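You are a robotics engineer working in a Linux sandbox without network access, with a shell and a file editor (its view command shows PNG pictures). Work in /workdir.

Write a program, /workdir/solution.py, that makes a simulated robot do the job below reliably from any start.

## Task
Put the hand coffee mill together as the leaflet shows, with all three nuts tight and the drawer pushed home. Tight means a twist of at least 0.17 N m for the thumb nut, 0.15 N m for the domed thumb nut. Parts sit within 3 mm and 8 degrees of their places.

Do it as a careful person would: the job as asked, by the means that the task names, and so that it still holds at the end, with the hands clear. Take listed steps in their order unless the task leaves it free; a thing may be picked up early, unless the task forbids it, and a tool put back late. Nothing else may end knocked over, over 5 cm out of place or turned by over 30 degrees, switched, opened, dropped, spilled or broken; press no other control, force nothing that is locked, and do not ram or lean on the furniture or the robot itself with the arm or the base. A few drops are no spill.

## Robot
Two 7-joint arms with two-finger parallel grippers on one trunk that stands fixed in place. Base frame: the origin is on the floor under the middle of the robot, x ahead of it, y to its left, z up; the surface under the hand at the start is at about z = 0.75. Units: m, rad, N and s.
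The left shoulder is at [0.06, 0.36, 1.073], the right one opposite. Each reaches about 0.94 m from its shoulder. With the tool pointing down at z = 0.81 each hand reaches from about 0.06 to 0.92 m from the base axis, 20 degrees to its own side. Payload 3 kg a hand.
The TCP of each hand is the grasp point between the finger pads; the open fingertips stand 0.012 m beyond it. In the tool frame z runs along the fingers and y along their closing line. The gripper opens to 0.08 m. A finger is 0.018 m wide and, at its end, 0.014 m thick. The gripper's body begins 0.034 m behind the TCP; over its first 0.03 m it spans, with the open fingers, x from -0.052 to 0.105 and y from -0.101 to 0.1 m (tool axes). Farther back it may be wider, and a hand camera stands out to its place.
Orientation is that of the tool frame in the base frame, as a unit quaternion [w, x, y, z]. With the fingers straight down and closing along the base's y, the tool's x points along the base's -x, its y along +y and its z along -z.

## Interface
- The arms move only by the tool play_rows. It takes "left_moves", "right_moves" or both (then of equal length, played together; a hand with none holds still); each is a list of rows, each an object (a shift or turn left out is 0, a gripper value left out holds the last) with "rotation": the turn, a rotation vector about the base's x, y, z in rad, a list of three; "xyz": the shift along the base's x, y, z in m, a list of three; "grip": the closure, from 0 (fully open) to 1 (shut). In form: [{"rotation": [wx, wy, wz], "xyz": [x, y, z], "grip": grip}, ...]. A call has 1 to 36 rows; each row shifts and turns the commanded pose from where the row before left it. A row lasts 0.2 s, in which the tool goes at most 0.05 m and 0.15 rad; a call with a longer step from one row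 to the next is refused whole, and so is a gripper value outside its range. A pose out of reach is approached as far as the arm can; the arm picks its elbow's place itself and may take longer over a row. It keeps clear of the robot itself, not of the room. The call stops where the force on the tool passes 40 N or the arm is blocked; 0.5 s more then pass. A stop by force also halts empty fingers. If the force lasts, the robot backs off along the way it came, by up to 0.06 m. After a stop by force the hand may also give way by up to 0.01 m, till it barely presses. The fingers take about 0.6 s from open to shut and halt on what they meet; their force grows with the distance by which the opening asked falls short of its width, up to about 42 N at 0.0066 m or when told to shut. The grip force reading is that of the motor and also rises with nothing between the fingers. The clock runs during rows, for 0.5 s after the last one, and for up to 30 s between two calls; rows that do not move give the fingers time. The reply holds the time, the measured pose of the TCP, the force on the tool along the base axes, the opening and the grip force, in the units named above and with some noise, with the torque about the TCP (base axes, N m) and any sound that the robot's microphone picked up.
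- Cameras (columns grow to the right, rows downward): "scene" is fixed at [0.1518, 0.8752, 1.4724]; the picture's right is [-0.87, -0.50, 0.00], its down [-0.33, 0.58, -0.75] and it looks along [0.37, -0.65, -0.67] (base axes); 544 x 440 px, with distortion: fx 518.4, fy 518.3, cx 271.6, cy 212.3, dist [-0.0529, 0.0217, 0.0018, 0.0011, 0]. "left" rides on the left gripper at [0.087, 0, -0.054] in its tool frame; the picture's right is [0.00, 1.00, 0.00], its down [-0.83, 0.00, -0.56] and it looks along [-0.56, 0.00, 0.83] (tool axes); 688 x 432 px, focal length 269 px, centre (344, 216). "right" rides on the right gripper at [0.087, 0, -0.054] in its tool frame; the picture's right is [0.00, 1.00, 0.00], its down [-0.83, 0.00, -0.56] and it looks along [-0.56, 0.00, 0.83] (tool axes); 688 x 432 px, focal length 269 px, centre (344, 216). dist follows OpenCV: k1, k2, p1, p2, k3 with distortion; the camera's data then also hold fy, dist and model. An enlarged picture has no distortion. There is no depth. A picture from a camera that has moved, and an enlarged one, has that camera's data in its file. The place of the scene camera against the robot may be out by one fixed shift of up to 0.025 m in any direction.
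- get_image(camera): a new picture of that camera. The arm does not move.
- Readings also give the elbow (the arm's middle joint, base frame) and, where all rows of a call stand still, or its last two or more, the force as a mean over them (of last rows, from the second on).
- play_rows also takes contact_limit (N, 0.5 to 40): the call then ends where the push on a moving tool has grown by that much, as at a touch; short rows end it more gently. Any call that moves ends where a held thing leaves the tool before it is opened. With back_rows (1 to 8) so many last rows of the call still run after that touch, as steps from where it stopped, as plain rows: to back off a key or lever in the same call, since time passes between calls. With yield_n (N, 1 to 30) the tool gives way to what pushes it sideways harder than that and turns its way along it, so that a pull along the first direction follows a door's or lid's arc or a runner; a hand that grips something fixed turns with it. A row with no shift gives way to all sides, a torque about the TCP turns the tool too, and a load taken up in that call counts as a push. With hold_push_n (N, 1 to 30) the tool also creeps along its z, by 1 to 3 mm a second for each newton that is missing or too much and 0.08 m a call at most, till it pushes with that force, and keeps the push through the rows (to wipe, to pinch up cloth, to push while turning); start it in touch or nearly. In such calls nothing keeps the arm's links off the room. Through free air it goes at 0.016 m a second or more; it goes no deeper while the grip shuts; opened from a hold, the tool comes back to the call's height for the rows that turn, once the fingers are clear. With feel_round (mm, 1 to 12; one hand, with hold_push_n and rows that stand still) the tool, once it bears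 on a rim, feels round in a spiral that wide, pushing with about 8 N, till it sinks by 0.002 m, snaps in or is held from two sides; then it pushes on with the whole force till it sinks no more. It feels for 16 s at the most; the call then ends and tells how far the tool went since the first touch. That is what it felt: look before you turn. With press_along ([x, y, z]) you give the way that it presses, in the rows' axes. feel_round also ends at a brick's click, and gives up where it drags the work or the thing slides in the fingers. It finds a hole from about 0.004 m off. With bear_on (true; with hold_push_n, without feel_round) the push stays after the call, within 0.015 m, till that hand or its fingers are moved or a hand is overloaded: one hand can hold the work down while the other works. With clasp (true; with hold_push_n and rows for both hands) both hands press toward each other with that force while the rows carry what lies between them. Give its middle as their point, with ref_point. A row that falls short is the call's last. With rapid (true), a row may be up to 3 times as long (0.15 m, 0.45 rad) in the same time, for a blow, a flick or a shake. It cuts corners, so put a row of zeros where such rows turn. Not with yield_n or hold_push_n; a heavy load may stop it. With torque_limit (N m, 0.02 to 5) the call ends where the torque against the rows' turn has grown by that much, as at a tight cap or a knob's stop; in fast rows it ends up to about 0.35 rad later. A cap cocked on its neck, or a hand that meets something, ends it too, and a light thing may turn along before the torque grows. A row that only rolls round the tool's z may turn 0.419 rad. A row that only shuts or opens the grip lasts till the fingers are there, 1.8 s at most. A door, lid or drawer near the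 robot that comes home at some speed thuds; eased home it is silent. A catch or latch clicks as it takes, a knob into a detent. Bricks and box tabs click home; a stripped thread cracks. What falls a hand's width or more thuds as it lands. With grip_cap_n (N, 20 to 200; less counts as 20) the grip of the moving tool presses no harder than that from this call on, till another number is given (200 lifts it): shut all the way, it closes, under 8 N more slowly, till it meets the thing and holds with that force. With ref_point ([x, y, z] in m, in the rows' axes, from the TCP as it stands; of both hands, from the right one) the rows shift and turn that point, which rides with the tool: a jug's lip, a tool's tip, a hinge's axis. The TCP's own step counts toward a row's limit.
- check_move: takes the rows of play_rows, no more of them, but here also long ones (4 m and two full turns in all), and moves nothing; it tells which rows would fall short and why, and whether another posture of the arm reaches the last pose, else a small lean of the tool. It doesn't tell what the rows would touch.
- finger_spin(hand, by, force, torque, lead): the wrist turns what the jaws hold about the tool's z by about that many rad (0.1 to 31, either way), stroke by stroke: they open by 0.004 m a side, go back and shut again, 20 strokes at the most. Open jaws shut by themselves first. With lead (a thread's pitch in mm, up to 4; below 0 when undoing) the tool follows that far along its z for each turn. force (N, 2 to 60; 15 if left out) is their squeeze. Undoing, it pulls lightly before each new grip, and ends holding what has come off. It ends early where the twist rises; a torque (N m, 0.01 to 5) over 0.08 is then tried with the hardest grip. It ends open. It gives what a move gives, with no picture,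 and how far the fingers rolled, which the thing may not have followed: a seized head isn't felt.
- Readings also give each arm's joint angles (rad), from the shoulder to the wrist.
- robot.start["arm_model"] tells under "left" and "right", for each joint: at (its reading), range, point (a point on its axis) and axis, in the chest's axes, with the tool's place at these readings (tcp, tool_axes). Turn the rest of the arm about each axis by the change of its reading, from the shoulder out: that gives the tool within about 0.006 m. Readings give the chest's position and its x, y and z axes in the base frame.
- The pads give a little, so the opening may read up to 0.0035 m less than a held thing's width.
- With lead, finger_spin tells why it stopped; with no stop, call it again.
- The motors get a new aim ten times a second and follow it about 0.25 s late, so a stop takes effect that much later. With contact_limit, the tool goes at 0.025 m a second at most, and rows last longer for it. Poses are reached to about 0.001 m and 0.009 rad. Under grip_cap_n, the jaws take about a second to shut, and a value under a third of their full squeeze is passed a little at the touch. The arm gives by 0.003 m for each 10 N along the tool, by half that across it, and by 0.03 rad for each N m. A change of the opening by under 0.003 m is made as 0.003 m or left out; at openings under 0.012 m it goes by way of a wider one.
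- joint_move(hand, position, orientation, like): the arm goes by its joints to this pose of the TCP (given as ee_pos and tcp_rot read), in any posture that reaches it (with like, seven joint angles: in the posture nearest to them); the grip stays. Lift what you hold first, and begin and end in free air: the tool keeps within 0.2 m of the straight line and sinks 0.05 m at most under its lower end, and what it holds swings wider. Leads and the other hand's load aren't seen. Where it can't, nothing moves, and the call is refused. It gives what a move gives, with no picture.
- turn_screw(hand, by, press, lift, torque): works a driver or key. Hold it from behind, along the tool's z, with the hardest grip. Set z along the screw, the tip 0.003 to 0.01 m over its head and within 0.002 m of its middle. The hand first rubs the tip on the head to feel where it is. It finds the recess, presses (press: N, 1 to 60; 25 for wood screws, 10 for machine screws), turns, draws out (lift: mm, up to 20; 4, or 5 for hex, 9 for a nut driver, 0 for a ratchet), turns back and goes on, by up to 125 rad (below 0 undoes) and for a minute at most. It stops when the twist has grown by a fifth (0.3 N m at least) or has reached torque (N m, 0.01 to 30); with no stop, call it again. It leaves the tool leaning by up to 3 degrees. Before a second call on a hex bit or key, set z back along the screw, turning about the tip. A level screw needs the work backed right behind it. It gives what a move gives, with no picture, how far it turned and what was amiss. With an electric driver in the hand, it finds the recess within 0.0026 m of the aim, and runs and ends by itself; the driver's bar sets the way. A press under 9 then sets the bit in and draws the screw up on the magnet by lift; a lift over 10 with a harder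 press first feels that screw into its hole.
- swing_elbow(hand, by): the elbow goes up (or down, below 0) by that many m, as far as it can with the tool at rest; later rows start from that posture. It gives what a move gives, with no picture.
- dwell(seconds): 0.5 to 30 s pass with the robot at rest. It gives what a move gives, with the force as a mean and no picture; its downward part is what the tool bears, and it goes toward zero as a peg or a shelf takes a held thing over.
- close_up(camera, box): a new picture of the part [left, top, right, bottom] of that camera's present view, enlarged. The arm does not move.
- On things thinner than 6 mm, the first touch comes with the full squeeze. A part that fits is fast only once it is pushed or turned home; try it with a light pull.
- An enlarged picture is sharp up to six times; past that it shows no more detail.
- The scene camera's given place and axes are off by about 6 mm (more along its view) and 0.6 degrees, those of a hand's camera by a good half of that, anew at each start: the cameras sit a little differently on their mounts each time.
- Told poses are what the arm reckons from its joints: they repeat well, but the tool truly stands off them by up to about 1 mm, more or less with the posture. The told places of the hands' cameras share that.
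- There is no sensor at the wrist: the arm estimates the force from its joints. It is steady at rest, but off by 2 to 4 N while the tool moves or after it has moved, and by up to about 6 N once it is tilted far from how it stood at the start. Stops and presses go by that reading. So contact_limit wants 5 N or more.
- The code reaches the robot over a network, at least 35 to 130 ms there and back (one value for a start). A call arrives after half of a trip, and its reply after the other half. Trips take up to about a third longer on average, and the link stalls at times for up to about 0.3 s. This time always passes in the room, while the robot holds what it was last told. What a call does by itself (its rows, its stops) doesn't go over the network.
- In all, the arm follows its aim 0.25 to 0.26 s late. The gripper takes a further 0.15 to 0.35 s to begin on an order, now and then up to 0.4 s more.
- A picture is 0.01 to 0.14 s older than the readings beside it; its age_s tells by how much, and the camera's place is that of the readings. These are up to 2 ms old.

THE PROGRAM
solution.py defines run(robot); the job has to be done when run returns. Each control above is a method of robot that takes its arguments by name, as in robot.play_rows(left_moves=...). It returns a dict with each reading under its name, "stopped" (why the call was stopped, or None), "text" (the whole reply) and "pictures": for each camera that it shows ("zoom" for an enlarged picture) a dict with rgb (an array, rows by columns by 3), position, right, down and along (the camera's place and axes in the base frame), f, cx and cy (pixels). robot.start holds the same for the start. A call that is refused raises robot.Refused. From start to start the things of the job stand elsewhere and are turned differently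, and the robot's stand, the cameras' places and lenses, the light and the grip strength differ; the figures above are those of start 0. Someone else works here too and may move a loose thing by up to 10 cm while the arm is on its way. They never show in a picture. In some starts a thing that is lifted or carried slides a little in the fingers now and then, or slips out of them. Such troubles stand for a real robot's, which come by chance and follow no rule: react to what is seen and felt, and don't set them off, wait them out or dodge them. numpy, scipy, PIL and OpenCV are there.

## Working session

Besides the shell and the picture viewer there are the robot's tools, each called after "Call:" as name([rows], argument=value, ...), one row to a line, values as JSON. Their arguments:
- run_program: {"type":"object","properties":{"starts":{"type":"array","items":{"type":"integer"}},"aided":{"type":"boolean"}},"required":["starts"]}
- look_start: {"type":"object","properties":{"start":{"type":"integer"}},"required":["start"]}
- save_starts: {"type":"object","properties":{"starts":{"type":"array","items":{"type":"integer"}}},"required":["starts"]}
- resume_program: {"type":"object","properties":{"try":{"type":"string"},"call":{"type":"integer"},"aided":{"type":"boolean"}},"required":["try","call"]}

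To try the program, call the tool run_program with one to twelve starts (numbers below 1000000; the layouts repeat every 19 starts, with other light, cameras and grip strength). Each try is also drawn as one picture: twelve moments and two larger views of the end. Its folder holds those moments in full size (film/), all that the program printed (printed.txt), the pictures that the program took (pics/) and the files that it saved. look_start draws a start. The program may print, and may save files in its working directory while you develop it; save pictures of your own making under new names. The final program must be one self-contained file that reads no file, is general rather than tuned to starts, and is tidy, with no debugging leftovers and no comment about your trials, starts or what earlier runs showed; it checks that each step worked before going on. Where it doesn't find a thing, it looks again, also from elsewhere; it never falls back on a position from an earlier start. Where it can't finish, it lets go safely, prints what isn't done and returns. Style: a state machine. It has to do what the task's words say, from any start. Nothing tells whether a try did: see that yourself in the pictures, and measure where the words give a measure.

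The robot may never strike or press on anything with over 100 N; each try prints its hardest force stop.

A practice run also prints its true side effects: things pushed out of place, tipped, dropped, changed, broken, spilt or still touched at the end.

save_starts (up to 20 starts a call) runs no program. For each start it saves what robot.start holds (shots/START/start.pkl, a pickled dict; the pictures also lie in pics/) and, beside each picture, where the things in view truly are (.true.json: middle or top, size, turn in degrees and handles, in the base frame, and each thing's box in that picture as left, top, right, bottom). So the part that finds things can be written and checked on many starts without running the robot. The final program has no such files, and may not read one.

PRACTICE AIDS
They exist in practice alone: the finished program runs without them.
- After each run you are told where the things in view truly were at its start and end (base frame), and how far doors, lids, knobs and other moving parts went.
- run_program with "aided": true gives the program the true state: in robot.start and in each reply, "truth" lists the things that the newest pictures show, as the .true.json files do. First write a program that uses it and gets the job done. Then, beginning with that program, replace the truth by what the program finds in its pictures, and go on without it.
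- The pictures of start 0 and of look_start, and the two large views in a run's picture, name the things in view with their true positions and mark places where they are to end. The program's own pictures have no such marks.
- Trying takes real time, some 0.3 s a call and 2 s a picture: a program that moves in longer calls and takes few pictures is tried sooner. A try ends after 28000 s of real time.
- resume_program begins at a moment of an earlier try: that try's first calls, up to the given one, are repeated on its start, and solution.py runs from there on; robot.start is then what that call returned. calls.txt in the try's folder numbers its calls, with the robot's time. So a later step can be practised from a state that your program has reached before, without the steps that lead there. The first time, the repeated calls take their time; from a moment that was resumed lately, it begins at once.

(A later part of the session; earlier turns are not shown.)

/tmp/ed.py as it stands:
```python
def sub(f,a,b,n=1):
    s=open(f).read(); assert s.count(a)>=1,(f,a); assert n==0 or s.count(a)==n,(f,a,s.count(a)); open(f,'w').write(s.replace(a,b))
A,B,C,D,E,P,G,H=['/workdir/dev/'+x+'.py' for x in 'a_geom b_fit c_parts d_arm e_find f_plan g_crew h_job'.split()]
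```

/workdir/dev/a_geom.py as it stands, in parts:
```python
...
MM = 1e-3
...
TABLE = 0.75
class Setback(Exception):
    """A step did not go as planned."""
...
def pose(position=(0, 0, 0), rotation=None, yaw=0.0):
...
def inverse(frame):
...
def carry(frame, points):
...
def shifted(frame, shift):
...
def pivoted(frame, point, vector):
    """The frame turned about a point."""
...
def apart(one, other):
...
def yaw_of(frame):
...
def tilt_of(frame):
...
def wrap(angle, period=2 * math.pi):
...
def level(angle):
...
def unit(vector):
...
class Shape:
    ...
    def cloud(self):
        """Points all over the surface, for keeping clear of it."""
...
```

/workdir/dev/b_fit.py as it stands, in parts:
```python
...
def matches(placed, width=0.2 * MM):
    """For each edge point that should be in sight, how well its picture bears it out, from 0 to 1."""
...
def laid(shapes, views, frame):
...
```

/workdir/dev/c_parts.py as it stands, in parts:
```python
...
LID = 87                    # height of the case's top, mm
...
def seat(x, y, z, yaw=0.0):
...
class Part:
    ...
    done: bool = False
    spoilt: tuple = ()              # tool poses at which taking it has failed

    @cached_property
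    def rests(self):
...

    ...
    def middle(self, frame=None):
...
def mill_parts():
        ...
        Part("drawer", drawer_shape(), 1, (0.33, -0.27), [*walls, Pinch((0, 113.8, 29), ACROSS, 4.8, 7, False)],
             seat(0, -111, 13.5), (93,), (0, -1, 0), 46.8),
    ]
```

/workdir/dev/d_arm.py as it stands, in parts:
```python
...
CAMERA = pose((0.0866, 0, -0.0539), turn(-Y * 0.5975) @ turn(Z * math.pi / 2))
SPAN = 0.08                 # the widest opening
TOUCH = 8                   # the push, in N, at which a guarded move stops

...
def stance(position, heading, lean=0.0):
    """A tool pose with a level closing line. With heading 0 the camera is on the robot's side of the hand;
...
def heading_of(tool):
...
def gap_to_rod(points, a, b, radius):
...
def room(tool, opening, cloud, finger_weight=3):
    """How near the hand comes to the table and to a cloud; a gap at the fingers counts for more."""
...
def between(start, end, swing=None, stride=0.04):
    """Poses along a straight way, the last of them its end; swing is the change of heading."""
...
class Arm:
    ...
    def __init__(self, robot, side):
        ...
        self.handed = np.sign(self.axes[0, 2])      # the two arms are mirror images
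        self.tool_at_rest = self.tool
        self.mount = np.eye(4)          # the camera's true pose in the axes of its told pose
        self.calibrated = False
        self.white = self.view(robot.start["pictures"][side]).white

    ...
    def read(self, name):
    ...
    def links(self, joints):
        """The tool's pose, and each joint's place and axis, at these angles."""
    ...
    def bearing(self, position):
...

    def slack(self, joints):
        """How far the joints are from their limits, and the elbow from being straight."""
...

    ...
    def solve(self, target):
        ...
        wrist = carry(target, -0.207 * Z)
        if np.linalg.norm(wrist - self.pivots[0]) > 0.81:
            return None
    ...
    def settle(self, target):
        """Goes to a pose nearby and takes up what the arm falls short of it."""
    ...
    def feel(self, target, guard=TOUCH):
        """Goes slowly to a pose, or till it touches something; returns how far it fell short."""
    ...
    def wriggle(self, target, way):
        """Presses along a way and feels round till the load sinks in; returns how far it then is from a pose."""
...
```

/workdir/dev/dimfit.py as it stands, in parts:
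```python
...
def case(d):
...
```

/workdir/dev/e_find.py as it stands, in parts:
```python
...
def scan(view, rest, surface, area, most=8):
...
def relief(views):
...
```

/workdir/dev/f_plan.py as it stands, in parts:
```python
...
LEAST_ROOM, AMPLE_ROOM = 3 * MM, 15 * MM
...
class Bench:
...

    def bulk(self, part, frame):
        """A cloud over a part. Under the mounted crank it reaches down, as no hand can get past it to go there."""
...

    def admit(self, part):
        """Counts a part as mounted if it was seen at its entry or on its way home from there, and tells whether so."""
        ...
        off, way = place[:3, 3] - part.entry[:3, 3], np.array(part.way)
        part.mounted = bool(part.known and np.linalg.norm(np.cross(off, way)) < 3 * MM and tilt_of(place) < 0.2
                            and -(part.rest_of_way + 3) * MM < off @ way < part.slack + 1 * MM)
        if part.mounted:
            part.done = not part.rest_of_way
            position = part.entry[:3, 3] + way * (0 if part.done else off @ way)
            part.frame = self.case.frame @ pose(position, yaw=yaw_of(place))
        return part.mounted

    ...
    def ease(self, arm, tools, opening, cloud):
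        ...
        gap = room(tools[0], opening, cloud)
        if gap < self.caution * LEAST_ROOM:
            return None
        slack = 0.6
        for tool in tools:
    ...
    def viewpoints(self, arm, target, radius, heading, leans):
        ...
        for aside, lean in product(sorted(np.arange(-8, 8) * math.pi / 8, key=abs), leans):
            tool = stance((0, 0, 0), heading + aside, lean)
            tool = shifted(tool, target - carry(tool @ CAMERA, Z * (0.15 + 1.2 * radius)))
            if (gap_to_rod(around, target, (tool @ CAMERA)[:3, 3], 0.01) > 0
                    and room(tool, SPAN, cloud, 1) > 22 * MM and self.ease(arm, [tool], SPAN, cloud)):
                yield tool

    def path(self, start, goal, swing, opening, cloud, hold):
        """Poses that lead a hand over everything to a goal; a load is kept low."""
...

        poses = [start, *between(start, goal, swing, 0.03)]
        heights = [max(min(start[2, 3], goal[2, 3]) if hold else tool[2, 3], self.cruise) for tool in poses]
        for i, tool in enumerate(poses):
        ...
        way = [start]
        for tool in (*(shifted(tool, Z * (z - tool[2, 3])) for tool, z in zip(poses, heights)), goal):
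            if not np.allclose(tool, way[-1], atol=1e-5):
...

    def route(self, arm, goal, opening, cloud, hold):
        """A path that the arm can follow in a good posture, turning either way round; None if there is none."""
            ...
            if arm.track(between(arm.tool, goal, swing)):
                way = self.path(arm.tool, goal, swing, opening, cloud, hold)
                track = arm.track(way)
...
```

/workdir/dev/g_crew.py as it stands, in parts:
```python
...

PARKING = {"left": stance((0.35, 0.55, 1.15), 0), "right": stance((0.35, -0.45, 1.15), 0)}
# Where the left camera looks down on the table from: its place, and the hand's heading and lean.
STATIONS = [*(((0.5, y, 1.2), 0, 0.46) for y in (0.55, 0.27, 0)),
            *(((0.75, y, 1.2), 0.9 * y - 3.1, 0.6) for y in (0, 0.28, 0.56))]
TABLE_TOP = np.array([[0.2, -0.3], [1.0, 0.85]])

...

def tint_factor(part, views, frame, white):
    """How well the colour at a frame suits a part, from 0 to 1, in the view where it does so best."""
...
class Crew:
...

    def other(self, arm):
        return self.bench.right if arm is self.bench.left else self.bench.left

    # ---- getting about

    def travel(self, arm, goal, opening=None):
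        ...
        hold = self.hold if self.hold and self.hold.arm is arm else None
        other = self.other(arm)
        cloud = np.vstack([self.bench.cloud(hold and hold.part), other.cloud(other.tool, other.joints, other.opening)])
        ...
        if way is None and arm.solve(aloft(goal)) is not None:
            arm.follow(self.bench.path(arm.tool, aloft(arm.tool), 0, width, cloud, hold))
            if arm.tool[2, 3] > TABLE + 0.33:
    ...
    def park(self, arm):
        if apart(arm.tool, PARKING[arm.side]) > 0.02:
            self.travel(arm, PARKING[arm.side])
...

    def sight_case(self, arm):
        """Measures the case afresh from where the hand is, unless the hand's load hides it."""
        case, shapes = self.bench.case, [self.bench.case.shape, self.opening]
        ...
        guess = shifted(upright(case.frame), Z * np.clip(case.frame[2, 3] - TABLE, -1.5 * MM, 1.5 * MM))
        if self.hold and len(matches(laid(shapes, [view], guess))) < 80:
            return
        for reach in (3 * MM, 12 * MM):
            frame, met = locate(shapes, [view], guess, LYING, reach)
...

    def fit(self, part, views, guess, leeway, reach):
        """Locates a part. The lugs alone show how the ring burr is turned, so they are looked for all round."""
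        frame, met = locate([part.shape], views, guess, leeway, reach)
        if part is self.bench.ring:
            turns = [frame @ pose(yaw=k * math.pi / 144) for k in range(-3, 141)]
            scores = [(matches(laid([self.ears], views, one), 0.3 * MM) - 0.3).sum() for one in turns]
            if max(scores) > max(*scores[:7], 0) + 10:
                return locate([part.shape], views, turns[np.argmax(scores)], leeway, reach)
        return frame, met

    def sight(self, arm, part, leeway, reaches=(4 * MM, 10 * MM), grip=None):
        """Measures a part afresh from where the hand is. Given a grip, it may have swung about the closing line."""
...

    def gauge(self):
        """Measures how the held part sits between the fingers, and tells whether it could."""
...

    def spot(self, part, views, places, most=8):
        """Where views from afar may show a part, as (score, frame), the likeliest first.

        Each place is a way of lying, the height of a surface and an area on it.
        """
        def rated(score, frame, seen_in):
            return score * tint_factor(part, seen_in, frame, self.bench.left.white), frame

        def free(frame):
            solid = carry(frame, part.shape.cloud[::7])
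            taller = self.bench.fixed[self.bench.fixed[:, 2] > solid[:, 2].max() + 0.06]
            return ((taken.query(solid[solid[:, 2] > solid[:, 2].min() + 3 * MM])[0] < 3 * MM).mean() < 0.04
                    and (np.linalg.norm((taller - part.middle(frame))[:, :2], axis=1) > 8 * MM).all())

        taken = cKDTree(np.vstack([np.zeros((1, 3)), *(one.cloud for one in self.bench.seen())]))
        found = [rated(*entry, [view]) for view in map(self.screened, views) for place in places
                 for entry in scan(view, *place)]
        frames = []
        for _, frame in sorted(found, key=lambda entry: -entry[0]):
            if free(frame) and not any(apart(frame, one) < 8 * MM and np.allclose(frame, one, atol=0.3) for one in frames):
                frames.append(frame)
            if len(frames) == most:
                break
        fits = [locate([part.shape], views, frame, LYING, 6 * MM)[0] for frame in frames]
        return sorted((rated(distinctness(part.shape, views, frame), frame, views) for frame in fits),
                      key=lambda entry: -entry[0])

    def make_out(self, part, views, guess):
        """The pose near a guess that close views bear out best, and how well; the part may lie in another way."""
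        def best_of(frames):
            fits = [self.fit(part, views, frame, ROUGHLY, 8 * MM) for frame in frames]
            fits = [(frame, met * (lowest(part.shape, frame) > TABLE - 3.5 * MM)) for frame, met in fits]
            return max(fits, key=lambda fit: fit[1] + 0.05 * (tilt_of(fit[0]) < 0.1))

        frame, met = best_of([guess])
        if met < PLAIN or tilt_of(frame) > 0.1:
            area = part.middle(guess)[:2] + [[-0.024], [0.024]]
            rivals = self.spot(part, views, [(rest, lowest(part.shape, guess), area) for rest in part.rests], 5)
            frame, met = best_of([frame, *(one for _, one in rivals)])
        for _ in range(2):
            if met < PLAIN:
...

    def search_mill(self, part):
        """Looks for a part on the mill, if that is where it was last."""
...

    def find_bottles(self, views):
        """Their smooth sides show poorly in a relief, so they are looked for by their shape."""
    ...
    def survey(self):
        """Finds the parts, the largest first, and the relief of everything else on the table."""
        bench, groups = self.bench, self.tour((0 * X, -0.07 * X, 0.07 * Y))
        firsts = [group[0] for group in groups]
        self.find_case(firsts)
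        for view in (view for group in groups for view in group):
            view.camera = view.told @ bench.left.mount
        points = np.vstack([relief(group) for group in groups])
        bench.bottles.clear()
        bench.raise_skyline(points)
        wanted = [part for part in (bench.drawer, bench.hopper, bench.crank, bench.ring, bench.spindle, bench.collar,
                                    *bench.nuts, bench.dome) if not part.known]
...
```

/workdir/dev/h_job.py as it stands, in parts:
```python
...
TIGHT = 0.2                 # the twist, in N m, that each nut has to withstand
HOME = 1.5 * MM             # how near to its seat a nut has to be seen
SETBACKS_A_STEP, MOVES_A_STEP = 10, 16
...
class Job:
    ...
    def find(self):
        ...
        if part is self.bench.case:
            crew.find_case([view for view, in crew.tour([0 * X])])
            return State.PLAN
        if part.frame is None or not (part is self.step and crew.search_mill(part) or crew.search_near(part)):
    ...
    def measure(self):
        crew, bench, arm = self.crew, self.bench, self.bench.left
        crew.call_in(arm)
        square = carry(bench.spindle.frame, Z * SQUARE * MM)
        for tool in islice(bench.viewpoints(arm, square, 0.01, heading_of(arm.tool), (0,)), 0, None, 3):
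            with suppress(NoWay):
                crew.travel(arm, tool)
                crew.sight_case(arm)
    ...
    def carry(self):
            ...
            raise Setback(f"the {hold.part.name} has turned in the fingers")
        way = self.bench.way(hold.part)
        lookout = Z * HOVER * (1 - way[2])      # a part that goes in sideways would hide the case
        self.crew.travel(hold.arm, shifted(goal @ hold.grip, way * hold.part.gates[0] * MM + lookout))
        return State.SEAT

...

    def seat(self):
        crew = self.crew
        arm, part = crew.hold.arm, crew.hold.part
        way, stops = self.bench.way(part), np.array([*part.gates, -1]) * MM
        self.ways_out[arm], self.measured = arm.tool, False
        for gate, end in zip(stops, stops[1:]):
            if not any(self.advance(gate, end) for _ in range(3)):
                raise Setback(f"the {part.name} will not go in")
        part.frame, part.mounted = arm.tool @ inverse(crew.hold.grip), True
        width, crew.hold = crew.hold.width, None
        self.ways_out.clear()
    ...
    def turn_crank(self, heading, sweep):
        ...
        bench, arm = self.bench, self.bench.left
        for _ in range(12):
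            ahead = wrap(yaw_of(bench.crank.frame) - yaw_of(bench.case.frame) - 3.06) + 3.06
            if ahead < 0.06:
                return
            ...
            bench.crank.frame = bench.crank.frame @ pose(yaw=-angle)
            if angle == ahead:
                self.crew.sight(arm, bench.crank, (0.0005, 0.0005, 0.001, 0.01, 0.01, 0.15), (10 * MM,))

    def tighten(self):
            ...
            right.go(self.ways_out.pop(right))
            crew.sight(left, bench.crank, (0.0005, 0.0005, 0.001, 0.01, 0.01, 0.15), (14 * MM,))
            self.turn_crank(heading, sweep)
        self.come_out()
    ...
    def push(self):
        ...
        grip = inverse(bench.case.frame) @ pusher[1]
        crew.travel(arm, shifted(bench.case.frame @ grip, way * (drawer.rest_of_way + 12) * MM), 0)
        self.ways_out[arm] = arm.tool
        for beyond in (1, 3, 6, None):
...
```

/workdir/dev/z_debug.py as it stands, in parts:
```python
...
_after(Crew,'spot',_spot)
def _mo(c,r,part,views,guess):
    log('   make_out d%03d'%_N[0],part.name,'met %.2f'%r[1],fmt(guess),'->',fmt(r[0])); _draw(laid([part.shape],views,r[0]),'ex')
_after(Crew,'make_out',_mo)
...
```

```bash
cd /workdir && ls runs/028_start60/st*.pk | tail -4; cat > /tmp/q.py <<'E'
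__name__='x'
exec(open('/workdir/dev/t7.py').read())
c,b=load('/workdir/runs/028_start60',552); a=b.left
d=b.drawer; cloud=np.vstack([b.bulk(p,p.frame) for p in b.parts if p is not d])
up=pose(Z*TABLE)
for cost,grip,w in grasps(d,up,True):
    t=up@grip; lean=math.asin(t[2,0])
    if lean>0.1 or not straddles(d,up,t,w): continue
    print('x %.0f lean %.2f h %.2f'%(grip[0,3]/MM,lean,heading_of(t)),[round(room(b.case.frame@seat(0,y,13)@grip,w+TO_LET_GO,cloud)/MM,1) for y in(-111,-116,-120,-125,-130,-140,-150)])
E
OMP_NUM_THREADS=1 python3 /tmp/q.py; python3 dev/mont.py /tmp/m.png 2 1 runs/028_start59/d182_*.jpg runs/028_start59/d192_*.jpg
```

```text
runs/028_start60/st552.pk
runs/028_start60/st591.pk
runs/028_start60/st602.pk
runs/028_start60/start.pk
x -38 lean 0.00 h -1.57 [np.float64(-11.1), np.float64(-10.8), np.float64(-10.0), np.float64(-8.9), np.float64(-8.5), np.float64(-8.5), np.float64(-8.5)]
x -38 lean 0.00 h 1.57 [np.float64(-13.7), np.float64(-14.9), np.float64(-14.3), np.float64(-12.1), np.float64(-9.3), np.float64(-0.9), np.float64(6.4)]
x 38 lean 0.00 h -1.57 [np.float64(-11.1), np.float64(-10.9), np.float64(-10.1), np.float64(-8.9), np.float64(-8.8), np.float64(-5.0), np.float64(-5.0)]
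x 38 lean 0.00 h 1.57 [np.float64(-2.9), np.float64(-2.3), np.float64(-0.9), np.float64(4.1), np.float64(5.0), np.float64(5.0), np.float64(7.9)]
x -38 lean -0.30 h -1.57 [np.float64(-15.2), np.float64(-15.2), np.float64(-15.2), np.float64(-15.2), np.float64(-15.2), np.float64(-15.2), np.float64(-15.2)]
x -38 lean -0.30 h 1.57 [np.float64(-5.7), np.float64(-4.5), np.float64(-3.3), np.float64(0.1), np.float64(4.9), np.float64(14.8), np.float64(24.8)]
x 38 lean -0.30 h -1.57 [np.float64(-15.3), np.float64(-15.2), np.float64(-15.3), np.float64(-15.3), np.float64(-15.2), np.float64(-15.2), np.float64(-15.2)]
x 38 lean -0.30 h 1.57 [np.float64(8.2), np.float64(13.2), np.float64(16.8), np.float64(18.3), np.float64(19.8), np.float64(23.3), np.float64(29.7)]
x -38 lean -0.50 h 1.57 [np.float64(3.5), np.float64(6.1), np.float64(8.9), np.float64(13.2), np.float64(17.9), np.float64(27.6), np.float64(29.3)]
x 38 lean -0.50 h 1.57 [np.float64(16.3), np.float64(21.3), np.float64(25.2), np.float64(27.8), np.float64(29.4), np.float64(29.4), np.float64(29.4)]
```

View /tmp/m.png

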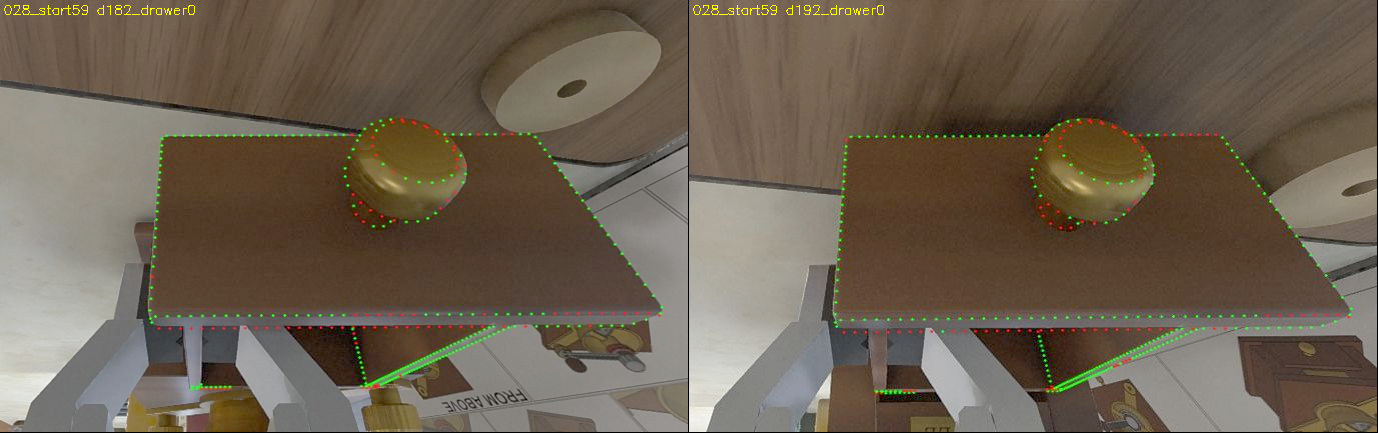

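```bash
cd /workdir && cat > /tmp/e1.py <<'E'
exec(open('/tmp/ed.py').read())
# --- parts
sub(C,'''seat(0, -111, 13.5), (93,), (0, -1, 0), 46.8),''','''seat(0, -118, 12.8), (86,), (0, -1, 0), 53.8),''')
# --- arm
sub(D,'''TOUCH = 8 ''','''STRETCH = 0.795             # from the shoulder to the wrist of an arm that is all but straight
TOUCH = 8 ''')
sub(D,'''        self.tool_at_rest = self.tool
''','''        self.tool_at_rest = self.tool
        self.parking = stance((0.35, 0.55 if side == "left" else -0.45, 1.15), 0)
''')
sub(D,'''    def slack(self, joints):''','''    def within_reach(self, tool):
        """A tool pose, drawn toward the shoulder if the arm would have to be straight for it."""
        out = carry(tool, -0.207 * Z) - self.pivots[0]
        return shifted(tool, -unit(out) * max(np.linalg.norm(out) - STRETCH, 0))

    def slack(self, joints):''')
sub(D,'''        if np.linalg.norm(wrist - self.pivots[0]) > 0.81:''','''        if np.linalg.norm(wrist - self.pivots[0]) > STRETCH:''')
# --- plan
sub(P,'''    def bulk(self, part, frame):''','''    def other(self, arm):
        return self.right if arm is self.left else self.left

    def bulk(self, part, frame):''')
sub(P,'''        if gap < self.caution * LEAST_ROOM:
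            return None
        slack = 0.6''','''        if gap < self.caution * LEAST_ROOM or np.linalg.norm((tools[0] - self.other(arm).parking)[:2, 3]) < 0.27:
            return None
        slack = 0.6''')
sub(P,'''        part.mounted = bool(part.known and np.linalg.norm(np.cross(off, way)) < 3 * MM and tilt_of(place) < 0.2
                            and -(part.rest_of_way + 3) * MM < off @ way < part.slack + 1 * MM)
''','''        beside, short = (9 * MM, 50 * MM) if part is self.drawer else (3 * MM, part.slack + 1 * MM)
        part.mounted = bool(part.known and np.linalg.norm(np.cross(off, way)) < beside and tilt_of(place) < 0.2
                            and -(part.rest_of_way + 3) * MM < off @ way < short)
''')
sub(P,'''            tool = stance((0, 0, 0), heading + aside, lean)
            tool = shifted(tool, target - carry(tool @ CAMERA, Z * (0.15 + 1.2 * radius)))
            if (gap_to_rod(around, target, (tool @ CAMERA)[:3, 3], 0.01) > 0
                    and room(tool, SPAN, cloud, 1) > 22 * MM and self.ease(arm, [tool], SPAN, cloud)):
                yield tool
''','''            for distance in 1.2 * radius + np.array([0.15, 0.21, 0.28]):
                tool = stance((0, 0, 0), heading + aside, lean)
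                tool = shifted(tool, target - carry(tool @ CAMERA, Z * distance))
                if (gap_to_rod(around, target, (tool @ CAMERA)[:3, 3], 4 * MM) > 0
                        and room(tool, SPAN, cloud, 1) > 22 * MM and self.ease(arm, [tool], SPAN, cloud)):
                    yield tool
                    break
''')
sub(P,'''    def path(self, start, goal, swing, opening, cloud, hold):''','''    def path(self, arm, goal, swing, opening, cloud, hold):''')
sub(P,'''        poses = [start, *between(start, goal, swing, 0.03)]
''','''        start = arm.tool
        poses = [start, *between(start, goal, swing, 0.03)]
''')
sub(P,'''(shifted(tool, Z * (z - tool[2, 3])) for tool, z in zip(poses, heights)), goal):''','''(arm.within_reach(shifted(tool, Z * (z - tool[2, 3]))) for tool, z in zip(poses, heights)), goal):''')
sub(P,'''self.path(arm.tool, goal, swing''','''self.path(arm, goal, swing''')
# --- crew
sub(G,'''PARKING = {"left": stance((0.35, 0.55, 1.15), 0), "right": stance((0.35, -0.45, 1.15), 0)}
''','')
sub(G,'''    def other(self, arm):
        return self.bench.right if arm is self.bench.left else self.bench.left

''','')
sub(G,'self.other(arm)','self.bench.other(arm)',2)
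sub(G,'PARKING[arm.side]','arm.parking',2)
sub(G,'self.bench.path(arm.tool, aloft','self.bench.path(arm, aloft')
E
python3 /tmp/e1.py && grep -n "PARKING\|\.other(" dev/*.py | grep -v "^dev/[a-h]_"; cat dev/t9.py
```

```text
__name__='x'; exec(open('/workdir/dev/mock.py').read())
SETBACKS_A_STEP=1
_r=Bench.route; L=[0]
def route(b,arm,goal,opening,cloud,hold):
    w=_r(b,arm,goal,opening,cloud,hold); anyp=L[0]; L[0]=w is None
    if w is None and anyp:
        start=arm.tool; short=wrap(heading_of(goal)-heading_of(start))
        print('  no route',arm.side,fmt(start),'h%.2f'%heading_of(start),'->',fmt(goal),'h%.2f'%heading_of(goal),arm.joints.round(2),'solve',np.round(arm.solve(goal),2) if arm.solve(goal) is not None else None)
        for sw in (short,short-math.copysign(2*math.pi,short)):
            P=between(start,goal,sw,.03); q=arm.joints; out=None
            for i,t in enumerate(P):
                for _ in range(7): q,e=arm._approach(t,q)
                if e>.002 or arm.slack(q)<.06: out='fails at %d/%d e %.3f q %s'%(i,len(P),e,q.round(2)); break
            print('     swing %.2f'%sw,out or 'tracks; end %s droop %.2f forearm %.3f'%(q.round(2),arm.droop(q),arm.forearm_room(q,cloud)))
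    return w
Bench.route=route
_p=Job.plan
def plan(j):
    r=_p(j)
    if r is State.GRASP and not j.move.fitting: print('   ',j.step.name,':',j.move.hold.arm.side,j.move.hold.part.name,fmt(j.move.hold.part.frame)[:-10],'->',fmt(j.move.goal)[:-10])
    return r
Job.plan=plan
for k in map(int,sys.argv[1:]):
    try: dry(k)
    except AssertionError as e: print('ASSERT',k,e)
```

```bash
cd /workdir && cat > /tmp/e2.py <<'E'
exec(open('/tmp/ed.py').read())
s=open(G).read()
a=s.index('    def fit(self, part, views'); b=s.index('    def sight(self, arm, part')
s=s[:a]+'''    def fit(self, part, views, guess, leeway, reach):
        """Locates a part. The lugs alone show how the ring burr is turned, so they are looked for all round."""
        frame, met = locate([part.shape], views, guess, leeway, reach)
        if part is self.bench.ring:
            turned = best_turn(self.ears, views, frame, math.pi / 2)
            if turned is not frame:
                return locate([part.shape], views, turned, leeway, reach)
        return frame, met

'''+s[b:]
a=s.index('    def gauge(self):')
s=s[:a]+'''    def sight_crank(self, arm):
        """Measures how the mounted crank is turned, if enough of it is in sight."""
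        crank = self.bench.crank
        view = self.look(arm, crank, 25 * MM)
        frame, met = locate([crank.shape], [view], best_turn(crank.shape, [view], crank.frame, 0.5),
                            (0.0005, 0.0005, 0.001, 0.01, 0.01, 0.05), 4 * MM)
        if met > SEEN:
            crank.frame = frame

'''+s[a:]
a=s.index('    def spot(self, part'); b=s.index('    def find_bottles')
s=s[:a]+'''    def spot(self, part, views, places, most=8):
        """Where views from afar may show a part, as (score, frame), the likeliest first.

        Each place is a way of lying, the height of a surface and an area on it.
        """
        def rated(score, frame, seen_in):
            return score * tint_factor(part, seen_in, frame, self.bench.left.white), frame

        def free(frame):
            solid = carry(frame, part.shape.cloud[::7])
            taller = self.bench.fixed[self.bench.fixed[:, 2] > solid[:, 2].max() + 0.06]
            return ((taken.query(solid[solid[:, 2] > solid[:, 2].min() + 6 * MM])[0] < 3 * MM).mean() < 0.2
                    and (np.linalg.norm((taller - part.middle(frame))[:, :2], axis=1) > 8 * MM).all())

        taken = cKDTree(np.vstack([np.zeros((1, 3)), *(one.cloud for one in self.bench.seen())]))
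        found = [rated(*entry, [view]) for view in map(self.screened, views) for place in places
                 for entry in scan(view, *place)]
        frames = []
        for _, frame in sorted(found, key=lambda entry: -entry[0]):
            if free(frame) and not any(apart(frame, one) < 8 * MM and np.allclose(frame, one, atol=0.3) for one in frames):
                frames.append(frame)
            if len(frames) == most:
                break
        leeway = LYING if all(height == TABLE for _, height, _ in places) else ROUGHLY
        fits = filter(free, (locate([part.shape], views, frame, leeway, 6 * MM)[0] for frame in frames))
        return sorted((rated(distinctness(part.shape, views, frame), frame, views) for frame in fits),
                      key=lambda entry: -entry[0])

    def make_out(self, part, views, guesses):
        """The pose near some guesses that close views bear out best, and how well; the part may lie in another way."""
        def merit(frame):
            met = matches(laid([part.shape], views, frame))
            return (met - (0.25 if tilt_of(frame) < 0.1 else 0.3)).sum() - 1e3 * (lowest(part.shape, frame) < TABLE - 4 * MM)

        def best_of(frames):
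            return max((self.fit(part, views, frame, ROUGHLY, 8 * MM) for frame in frames), key=lambda fit: merit(fit[0]))

        frame, met = best_of(guesses)
        if met < PLAIN or tilt_of(frame) > 0.1:
            area = part.middle(guesses[0])[:2] + [[-0.024], [0.024]]
            rivals = self.spot(part, views, [(rest, lowest(part.shape, guesses[0]), area) for rest in part.rests], 5)
            frame, met = best_of([frame, *(one for _, one in rivals)])
        for _ in range(2):
            if met < PLAIN:
                axes = [*frame[:3, :3].T, *-frame[:3, :3].T]
                frame, met = best_of([frame, *(pivoted(frame, part.middle(frame), 0.25 * axis) for axis in axes)])
        return frame, met * (lowest(part.shape, frame) > TABLE - 4 * MM)

    def stands(self, part, frame):
        """An arm that can look closely at a part at a frame, and its viewpoints on two sides of it."""
        target, radius = part.middle(frame), np.ptp(part.shape.bounds, axis=0).max() / 2
        for arm in self.bench.arms:
            headings = arm.bearing(target) + np.array([0.7, -0.9]) * -arm.handed
            sides = [list(islice(self.bench.viewpoints(arm, target, radius, one, (0, 0.3)), 3)) for one in headings]
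            if all(sides):
                return arm, sides
        return None

    def examine(self, part, *guesses):
        """Looks closely whether a part lies near some guesses, and takes note of it if so; None if no arm can."""
        part.frame = guesses[0]
        arm, sides = self.stands(part, part.frame) or (None, None)
        if arm is None:
            return None
        self.call_in(arm)
        views = [view for view in (self.look_from(arm, tools, part) for tools in sides) if view]
        frame, met = self.make_out(part, views, guesses) if views else (None, 0)
        if met > PLAIN or met > SEEN and met * tint_factor(part, views, frame, arm.white) > SEEN:
            self.bench.note(part, frame)
        return part.known

    def confirm(self, part, spots):
        """Examines the likeliest spots, those last that have been in vain before, till one holds the part."""
        def tries(frame):
            return sum(np.linalg.norm((part.middle(frame) - place)[:2]) < 15 * MM for place in part.in_vain)

        frames, looks = [frame for score, frame in spots if score > DISTINCT / 2], 0
        while frames and looks < 3 and not part.known:
            frame = frames.pop(int(np.argmin([tries(one) for one in frames])))
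            looks += self.examine(part, frame) is not None
            part.in_vain = () if part.known else (*part.in_vain, part.middle(frame))
        return part.known

    def search(self, part, views, area):
        """Looks for a part in these views, lying in any way on the table or on the mill."""
        spots = self.spot(part, views, [(rest, TABLE, area) for rest in part.rests], 14)
        if part is not self.bench.drawer:
            top = self.bench.case.frame[:2, 3] + [[-0.096], [0.096]]
            spots += self.spot(part, views, [(rest, TABLE + one * MM, top) for rest in part.rests for one in PERCHES], 14)
        return self.confirm(part, sorted(spots, key=lambda entry: -entry[0]))

    def search_near(self, part):
        """Looks for a part round the place where it was last."""
        arm, last = self.bench.left, np.array([*part.middle()[:2], TABLE])
        self.call_in(arm)
        views = self.circle_case(arm) if np.linalg.norm(last - self.bench.case.frame[:3, 3]) < 0.14 else []
        for aside, lean in ((0.6, 0.45), (-2.4, 0.6)):
            tool = stance((0, 0, 0), arm.bearing(last) + aside, lean)
            tools = (shifted(tool, last + Z * 0.36 - back * level(arm.bearing(last)) - (tool @ CAMERA)[:3, 3])
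                     for back in np.arange(0, 0.3, 0.04))
            views.append(self.look_from(arm, (one for one in tools if self.bench.ease(arm, [one], SPAN, self.bench.cloud()))))
        return self.search(part, [view for view in views if view], last[:2] + [[-0.216], [0.216]])

    def search_entry(self, part):
        """Looks for a part on its way into the mill, if that is where it was last."""
        entry, way = self.bench.nearest_entry(part), self.bench.way(part)
        off = (part.frame - entry)[:3, 3] * (1, 1, 0)
        return (np.linalg.norm(np.cross(off, way)) < 0.025 and np.linalg.norm(off) < 0.07
                and self.examine(part, *(shifted(entry, way * (off @ way + step * MM)) for step in (0, 10, -10, 20))))

    def spot_case(self, far):
        """Finds the case in views from the stations."""
        arm, case = self.bench.left, self.bench.case
        mill = [part for part in self.bench.parts if part.mounted]
        for part in (case, *mill):
            part.known = False
        spots = self.spot(case, far, [(case.rests[0], TABLE, TABLE_TOP)], 5)
        for part in mill:
            part.known = True
        if not arm.calibrated:
            self.calibrate(arm, far, [frame for _, frame in spots[:4]])
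        elif spots and spots[0][0] > DISTINCT / 2:
            frame, yaw = spots[0][1], yaw_of(case.frame)
            self.bench.note(case, pose(frame[:3, 3], yaw=yaw + wrap(yaw_of(frame) - yaw, math.pi / 2)))
        self.orient_case(far)

    def measure_case(self, far):
        """Measures the case, and the left camera with it, in views from the stations and in close ones."""
        views = [*map(self.screened, far), *self.circle_case(self.bench.left)]
        self.calibrate(self.bench.left, views, [self.bench.case.frame], 6 * MM)
        self.orient_case(views)

'''+s[b:]
open(G,'w').write(s)
sub(G,'''        bench, groups = self.bench, self.tour((0 * X, -0.07 * X, 0.07 * Y))
        firsts = [group[0] for group in groups]
        self.find_case(firsts)
        for view in (view for group in groups for view in group):
            view.camera = view.told @ bench.left.mount
        points = np.vstack([relief(group) for group in groups])
        bench.bottles.clear()
        bench.raise_skyline(points)
''','''        def reliefs():
            for view in (view for group in groups for view in group):
                view.camera = view.told @ bench.left.mount
            return np.vstack([relief(group) for group in groups])

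        bench, groups = self.bench, self.tour((0 * X, -0.07 * X, 0.07 * Y))
        firsts = [group[0] for group in groups]
        self.spot_case(firsts)
        bench.raise_skyline(reliefs())
        self.measure_case(firsts)
        points = reliefs()
        bench.bottles.clear()
        bench.raise_skyline(points)
''')
sub(G,'''def tint_factor(''','''def best_turn(shape, views, frame, most):
    """The frame turned about its z, by no more than so much, if the views plainly favour that; else the frame."""
    turns = [frame @ pose(yaw=angle) for angle in np.linspace(-most, most, 145)]
    scores = [(matches(laid([shape], views, one), 0.3 * MM) - 0.3).sum() for one in turns]
    return turns[np.argmax(scores)] if max(scores) > max(*scores[69:76], 0) + 10 else frame


def tint_factor(''')
sub(G,'''TABLE_TOP = np.array''','''PERCHES = (LID + 1, LID + 14, LID + 40)     # the heights at which a fallen part may lie on the mill, mm
TABLE_TOP = np.array''')
sub(G,'''    def sight_case(self, arm):
        """Measures the case afresh from where the hand is, unless the hand's load hides it."""''','''    def face_case(self, arm, heading):
        """Measures the case with the hand turned about as it will be for its work there."""
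        target = carry(self.bench.case.frame, Z * 0.07)
        if self.look_from(arm, self.bench.viewpoints(arm, target, 0.11, heading, (-0.3, 0))):
            self.sight_case(arm)

    def sight_case(self, arm):
        """Measures the case afresh from where the hand is."""''')
sub(G,'''        if self.hold and len(matches(laid(shapes, [view], guess))) < 80:
            return
''','')
sub(C,'''    spoilt: tuple = ()              # tool poses at which taking it has failed
''','''    spoilt: tuple = ()              # tool poses at which taking it has failed
    in_vain: tuple = ()             # places where it has been looked for since it was lost
''')
# --- job
sub(H,'''            crew.find_case([view for view, in crew.tour([0 * X])])
''','''            views = [view for view, in crew.tour([0 * X])]
            crew.spot_case(views)
            crew.measure_case(views)
''')
sub(H,'search_mill','search_entry')
sub(H,'''        crew.call_in(arm)
        part.spoilt += (part.frame @ hold.grip,)
''','''        crew.call_in(arm)
        if self.move.fitting and part is self.bench.drawer:
            crew.face_case(arm, heading_of(self.move.goal @ hold.grip))     # the held drawer hides the case
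        part.spoilt += (part.frame @ hold.grip,)
''')
sub(H,'''        way = self.bench.way(hold.part)
        lookout = Z * HOVER * (1 - way[2])      # a part that goes in sideways would hide the case
        self.crew.travel(hold.arm, shifted(goal @ hold.grip, way * hold.part.gates[0] * MM + lookout))
''','''        gate = shifted(goal @ hold.grip, self.bench.way(hold.part) * hold.part.gates[0] * MM)
        if hold.part in self.bench.nuts:
            for tool in self.bench.round_hopper(hold.arm, gate):
                self.crew.travel(hold.arm, tool)
        self.crew.travel(hold.arm, shifted(gate, Z * STEP_UP) if hold.part is self.bench.drawer else gate)
''')
sub(H,'''    def seat(self):
        crew = self.crew
        arm, part = crew.hold.arm, crew.hold.part
        way, stops = self.bench.way(part), np.array([*part.gates, -1]) * MM
        self.ways_out[arm], self.measured = arm.tool, False
        for gate, end in zip(stops, stops[1:]):
            if not any(self.advance(gate, end) for _ in range(3)):
                raise Setback(f"the {part.name} will not go in")
        part.frame, part.mounted = arm.tool @ inverse(crew.hold.grip), True
''','''    def slide_in(self):
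        """Sets the drawer's far end on the plinth, which gives it its height, and slides it in; tells if it went."""
        self.check_hold()
        arm, drawer, grip, _ = self.crew.hold
        entry, way = self.bench.nearest_entry(drawer), self.bench.way(drawer)
        tool = pivoted(entry, entry[:3, 3], entry[:3, 0] * -0.015) @ grip
        for back, up in ((drawer.gates[0] * MM, STEP_UP), (PLINTH, STEP_UP), (PLINTH, 0)):
            arm.settle(shifted(tool, way * back + Z * up))
        return arm.feel(tool) < drawer.slack or arm.wriggle(tool, -way) < drawer.slack

    def seat(self):
        crew, bench = self.crew, self.bench
        arm, part = crew.hold.arm, crew.hold.part
        way, stops = bench.way(part), np.array([*part.gates, -1]) * MM
        self.ways_out[arm], self.measured = arm.tool, False
        if not (self.slide_in() if part is bench.drawer else
                all(any(self.advance(*stage) for _ in range(3)) for stage in zip(stops, stops[1:]))):
            raise Setback(f"the {part.name} will not go in")
        part.frame, part.mounted = bench.on_way(part, arm.tool @ inverse(crew.hold.grip)), True
''')
sub(H,'''HOME = 1.5 * MM ''','''PLINTH = 67 * MM            # how far before its entry the drawer's far end lies on the case's plinth
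STEP_UP = 8 * MM            # how much too high it is brought there
HOME = 1.5 * MM ''')
sub(H,'''            if angle == ahead:
                self.crew.sight(arm, bench.crank, (0.0005, 0.0005, 0.001, 0.01, 0.01, 0.15), (10 * MM,))
''','')
sub(H,'''        for _ in range(12):
            ahead =''','''        for _ in range(12):
            self.crew.sight_crank(arm)
            ahead =''')
sub(H,'''            crew.sight(left, bench.crank, (0.0005, 0.0005, 0.001, 0.01, 0.01, 0.15), (14 * MM,))
''','')
sub(H,'''        crew.travel(arm, shifted(bench.case.frame @ grip, way * (drawer.rest_of_way + 12) * MM), 0)
''','''        out = home - (inverse(bench.case.frame) @ drawer.frame)[1, 3]
        crew.travel(arm, shifted(bench.case.frame @ grip, way * (max(out, drawer.rest_of_way * MM) + 12 * MM)), 0)
''')
sub(P,'''    def admit(self, part):''','''    def on_way(self, part, frame):
        """The upright pose on a part's way into the mill that is nearest to a frame."""
        place, way = inverse(self.case.frame) @ frame, np.array(part.way)
        position = part.entry[:3, 3] + way * ((place - part.entry)[:3, 3] @ way)
        return self.case.frame @ pose(position, yaw=yaw_of(place))

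    def admit(self, part):''')
sub(P,'''            position = part.entry[:3, 3] + way * (0 if part.done else off @ way)
            part.frame = self.case.frame @ pose(position, yaw=yaw_of(place))
''','''            part.frame = shifted(self.on_way(part, part.frame), -self.way(part) * (off @ way if part.done else 0))
''')
sub(P,'''    def route(self, arm, goal''','''    def round_hopper(self, arm, goal):
        """A tool pose beside the mill, if the straight way to a goal leads over the hopper's open bowl."""
        centre, (start, end) = self.case.frame[:3, 3] * (1, 1, 0), (tool[:3, 3] * (1, 1, 0) for tool in (arm.tool, goal))
        if gap_to_rod(centre[None], start, end, 0.06) > 0:
            return []
        out = unit(end - centre)
        side = unit(np.cross(Z, out) * (np.cross(Z, out) @ (start - centre)))
        beside = pose(centre + 0.12 * side + 0.03 * out + Z * (goal[2, 3] + HOVER), goal[:3, :3])
        return [beside] if self.ease(arm, [beside], SCREW_OPENING, self.cloud(*self.nuts)) else []

    def route(self, arm, goal''')
Zf='/workdir/dev/z_debug.py'
sub(Zf,'''def _mo(c,r,part,views,guess):
''','''def _mo(c,r,part,views,guesses):
    guess=guesses[0]
''')
E
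python3 /tmp/e2.py && cat > /tmp/q.py <<'E'
__name__='x'
exec(open('/workdir/dev/t7.py').read())
c,b=load('/workdir/runs/028_start55',47)
for a in b.arms:
  for k in range(4):
    j=np.random.uniform(-1.5,1.5,7); j[3]=0.7; t=a.links(j)[0]; print(np.linalg.norm(carry(t,-.207*Z)-a.pivots[0]).round(4),end=' ')
E
OMP_NUM_THREADS=1 python3 /tmp/q.py; cat dev/mock.py
```

```text
0.7515 0.799 0.7662 0.8003 0.6802 0.8017 0.657 0.6601 exec(open('/workdir/dev/off.py').read())
import traceback
class Mock:
    class Refused(Exception): pass
    def __init__(s,k):
        s.start=pickle.load(open(f'/workdir/shots/{k}/start.pkl','rb')); s.r={k:v for k,v in s.start.items() if k!='pictures'}; s.t=0; s.n=0; s.block=0; s.pics=0; s.jm=0; s.se=0
        s.A={n:Arm(s,n) for n in('left','right')}; s.q={n:a.joints for n,a in s.A.items()}; s.o={n:.08 for n in s.A}; s.watch=None
    def reply(s,**k):
        s.n+=1
        for n,a in s.A.items():
            T=a.links(s.q[n])[0]; x,y,z,w=Rotation.from_matrix(T[:3,:3]).as_quat()
            s.r.update({n+'_ee_pos':T[:3,3],n+'_tcp_rot':[w,x,y,z],n+'_joint angles':s.q[n],n+'_opening':s.o[n]})
        return dict(s.r,stopped=None,**k)
    def play_rows(s,left_moves=None,right_moves=None,contact_limit=None,**kw):
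        n='left' if left_moves else 'right'; rows=left_moves or right_moves; a=s.A[n]; T=a.links(s.q[n])[0]; assert 0<len(rows)<=36
        for r in rows:
            d,w=np.array(r.get('xyz',[0,0,0.])),np.array(r.get('rotation',[0,0,0.]))
            if np.linalg.norm(d)>.05 or np.linalg.norm(w)>(.419 if np.linalg.norm(np.cross(w,T[:3,2]))<.02 else .15): raise s.Refused('row too long %s %s'%(d,w))
            T=nudged(T,np.r_[d,w]); s.t+=.2
            for _ in range(4): s.q[n]=np.clip(a._approach(T,s.q[n])[0],*a.limits.T)
            if 'grip' in r:
                o=.08*(1-r['grip']); s.t+=.6
                if o>s.block: s.block=0
                s.o[n]=max(o,s.block)
            if s.watch: s.watch(n,a.links(s.q[n])[0],s.q[n])
        s.t+=.6; return s.reply()
    def joint_move(s,hand,position,orientation,like):
        s.jm+=1; s.t+=2; q0=s.q[hand]; s.q[hand]=np.array(like)
        for u in np.linspace(0,1,12):
            q=q0+(s.q[hand]-q0)*u
            if s.watch: s.watch(hand,s.A[hand].links(q)[0],q)
        return s.reply()
    def swing_elbow(s,hand,by):
        a=s.A[hand]; T=a.links(s.q[hand])[0]; s.se+=1; s.t+=1.2
        for _ in range(60):
            q=s.q[hand]; t,pv,ax=a.links(q); J=np.vstack([np.cross(ax,t[:3,3]-pv).T,.3*ax.T]); n=np.linalg.svd(J)[2][-1]
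            c=[a._approach(T,a._approach(T,q+d*n)[0])[0] for d in(-.06,0,.06)]; c=[x for x in c if a.slack(x)>0] or [q]; s.q[hand]=min(c,key=a.droop)
        return s.reply()
def dry(k,verbose=False):
    B=bench(k); m=Mock(k); j=Job(m); b=j.bench; c=j.crew; near={}
    b.fixed=B.fixed
    for p,q in zip(b.parts,B.parts):
        p.frame,p.known=q.frame,q.known
        if not p.known: p.frame,p.known=pose((.36,.1+.06*b.parts.index(p),TABLE)),True
    def look(arm,points=None): m.pics+=1; return 1
    Arm.look=look; c.screened=lambda v:v
    def cal(arm,views,*a): arm.calibrated=True; assert len(views)>1; near['views '+arm.side]=len(views)
    c.calibrate=cal; c.orient_case=lambda v:0
    def survey(): c.tour((0*X,-.07*X,.07*Y)); cal(b.left,c.circle_case(b.left))
    c.survey=survey
    c.sight=lambda arm,*a,**k:bool(c.look(arm)); c.sight_case=lambda arm:c.look(arm); c.sight_square=lambda arm:bool(c.look(arm))
    g=j.grasp
    def grasp():
        og=Arm.grip
        def gr(a,o):
            if o==0: m.block=j.move.hold.width
            og(a,o)
        Arm.grip=gr
        try: return g()
        finally: Arm.grip=og
    j.grasp=grasp
    def rd(nut,h,sw):
        a=b.left; t=j.over_nut(nut,h)[0]; a.go(t); q=a.joints; a.play(a.stroke_rows(sw,.025,SCREW_OPENING)); assert np.abs(a.joints-q).max()<.05,'stroke hits a limit'; nut.frame=shifted(nut.frame,-Z*nut.rest_of_way*MM); m.t+=nut.rest_of_way*6.28/sw*4.7
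    j.run_down=rd
    def watch(n,T,q):
        a=m.A[n]; o='right' if n=='left' else 'left'; O=m.A[o]; oc=O.cloud(O.links(m.q[o])[0],m.q[o],m.o[o])
        own=j.move.hold.part if j.move else None
        for tag,cl in(('things',b.cloud(own,j.step)),('arm',oc)):
            d=min(room(T,m.o[n],cl,1) if tag=='things' else gap_to_boxes(carry(inverse(T),cl),HULL),a.forearm_room(q,cl))
            if d<(.001 if tag=='things' else .015): key=(tag,j.step.name,S[0],n); (verbose and print('NEAR',key,round(d*1000),fmt(T),round(a.forearm_room(q,cl)*1000))); near[key]=min(near.get(key,99),round(d*1000))
    m.watch=watch; S=['']
    for st in State:
        if st is not State.END:
            def w(f=getattr(j,st.name.lower()),nm=st.name):
                S[0]=nm
                if verbose: print('%5.0f'%m.t,nm,j.step.name,m.q['left'].round(1))
                try: return f()
                except Setback as e:
                    print('   in',nm,[x.name for x in traceback.extract_tb(e.__traceback__)][1:],fmt(b.left.tool),m.q['left'].round(1)); raise
            setattr(j,st.name.lower(),w)
    t0=time.time(); j.run(); print('== %d: %.0f s, %d calls, %d pics, %d jm, %d se, cpu %.0f'%(k,m.t,m.n,m.pics,m.jm,m.se,time.time()-t0),near,flush=True); return j,m
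if __name__=='__main__':
    SETBACKS_A_STEP=2
    for k in map(int,sys.argv[1:]): dry(k,len(sys.argv)==2)
```

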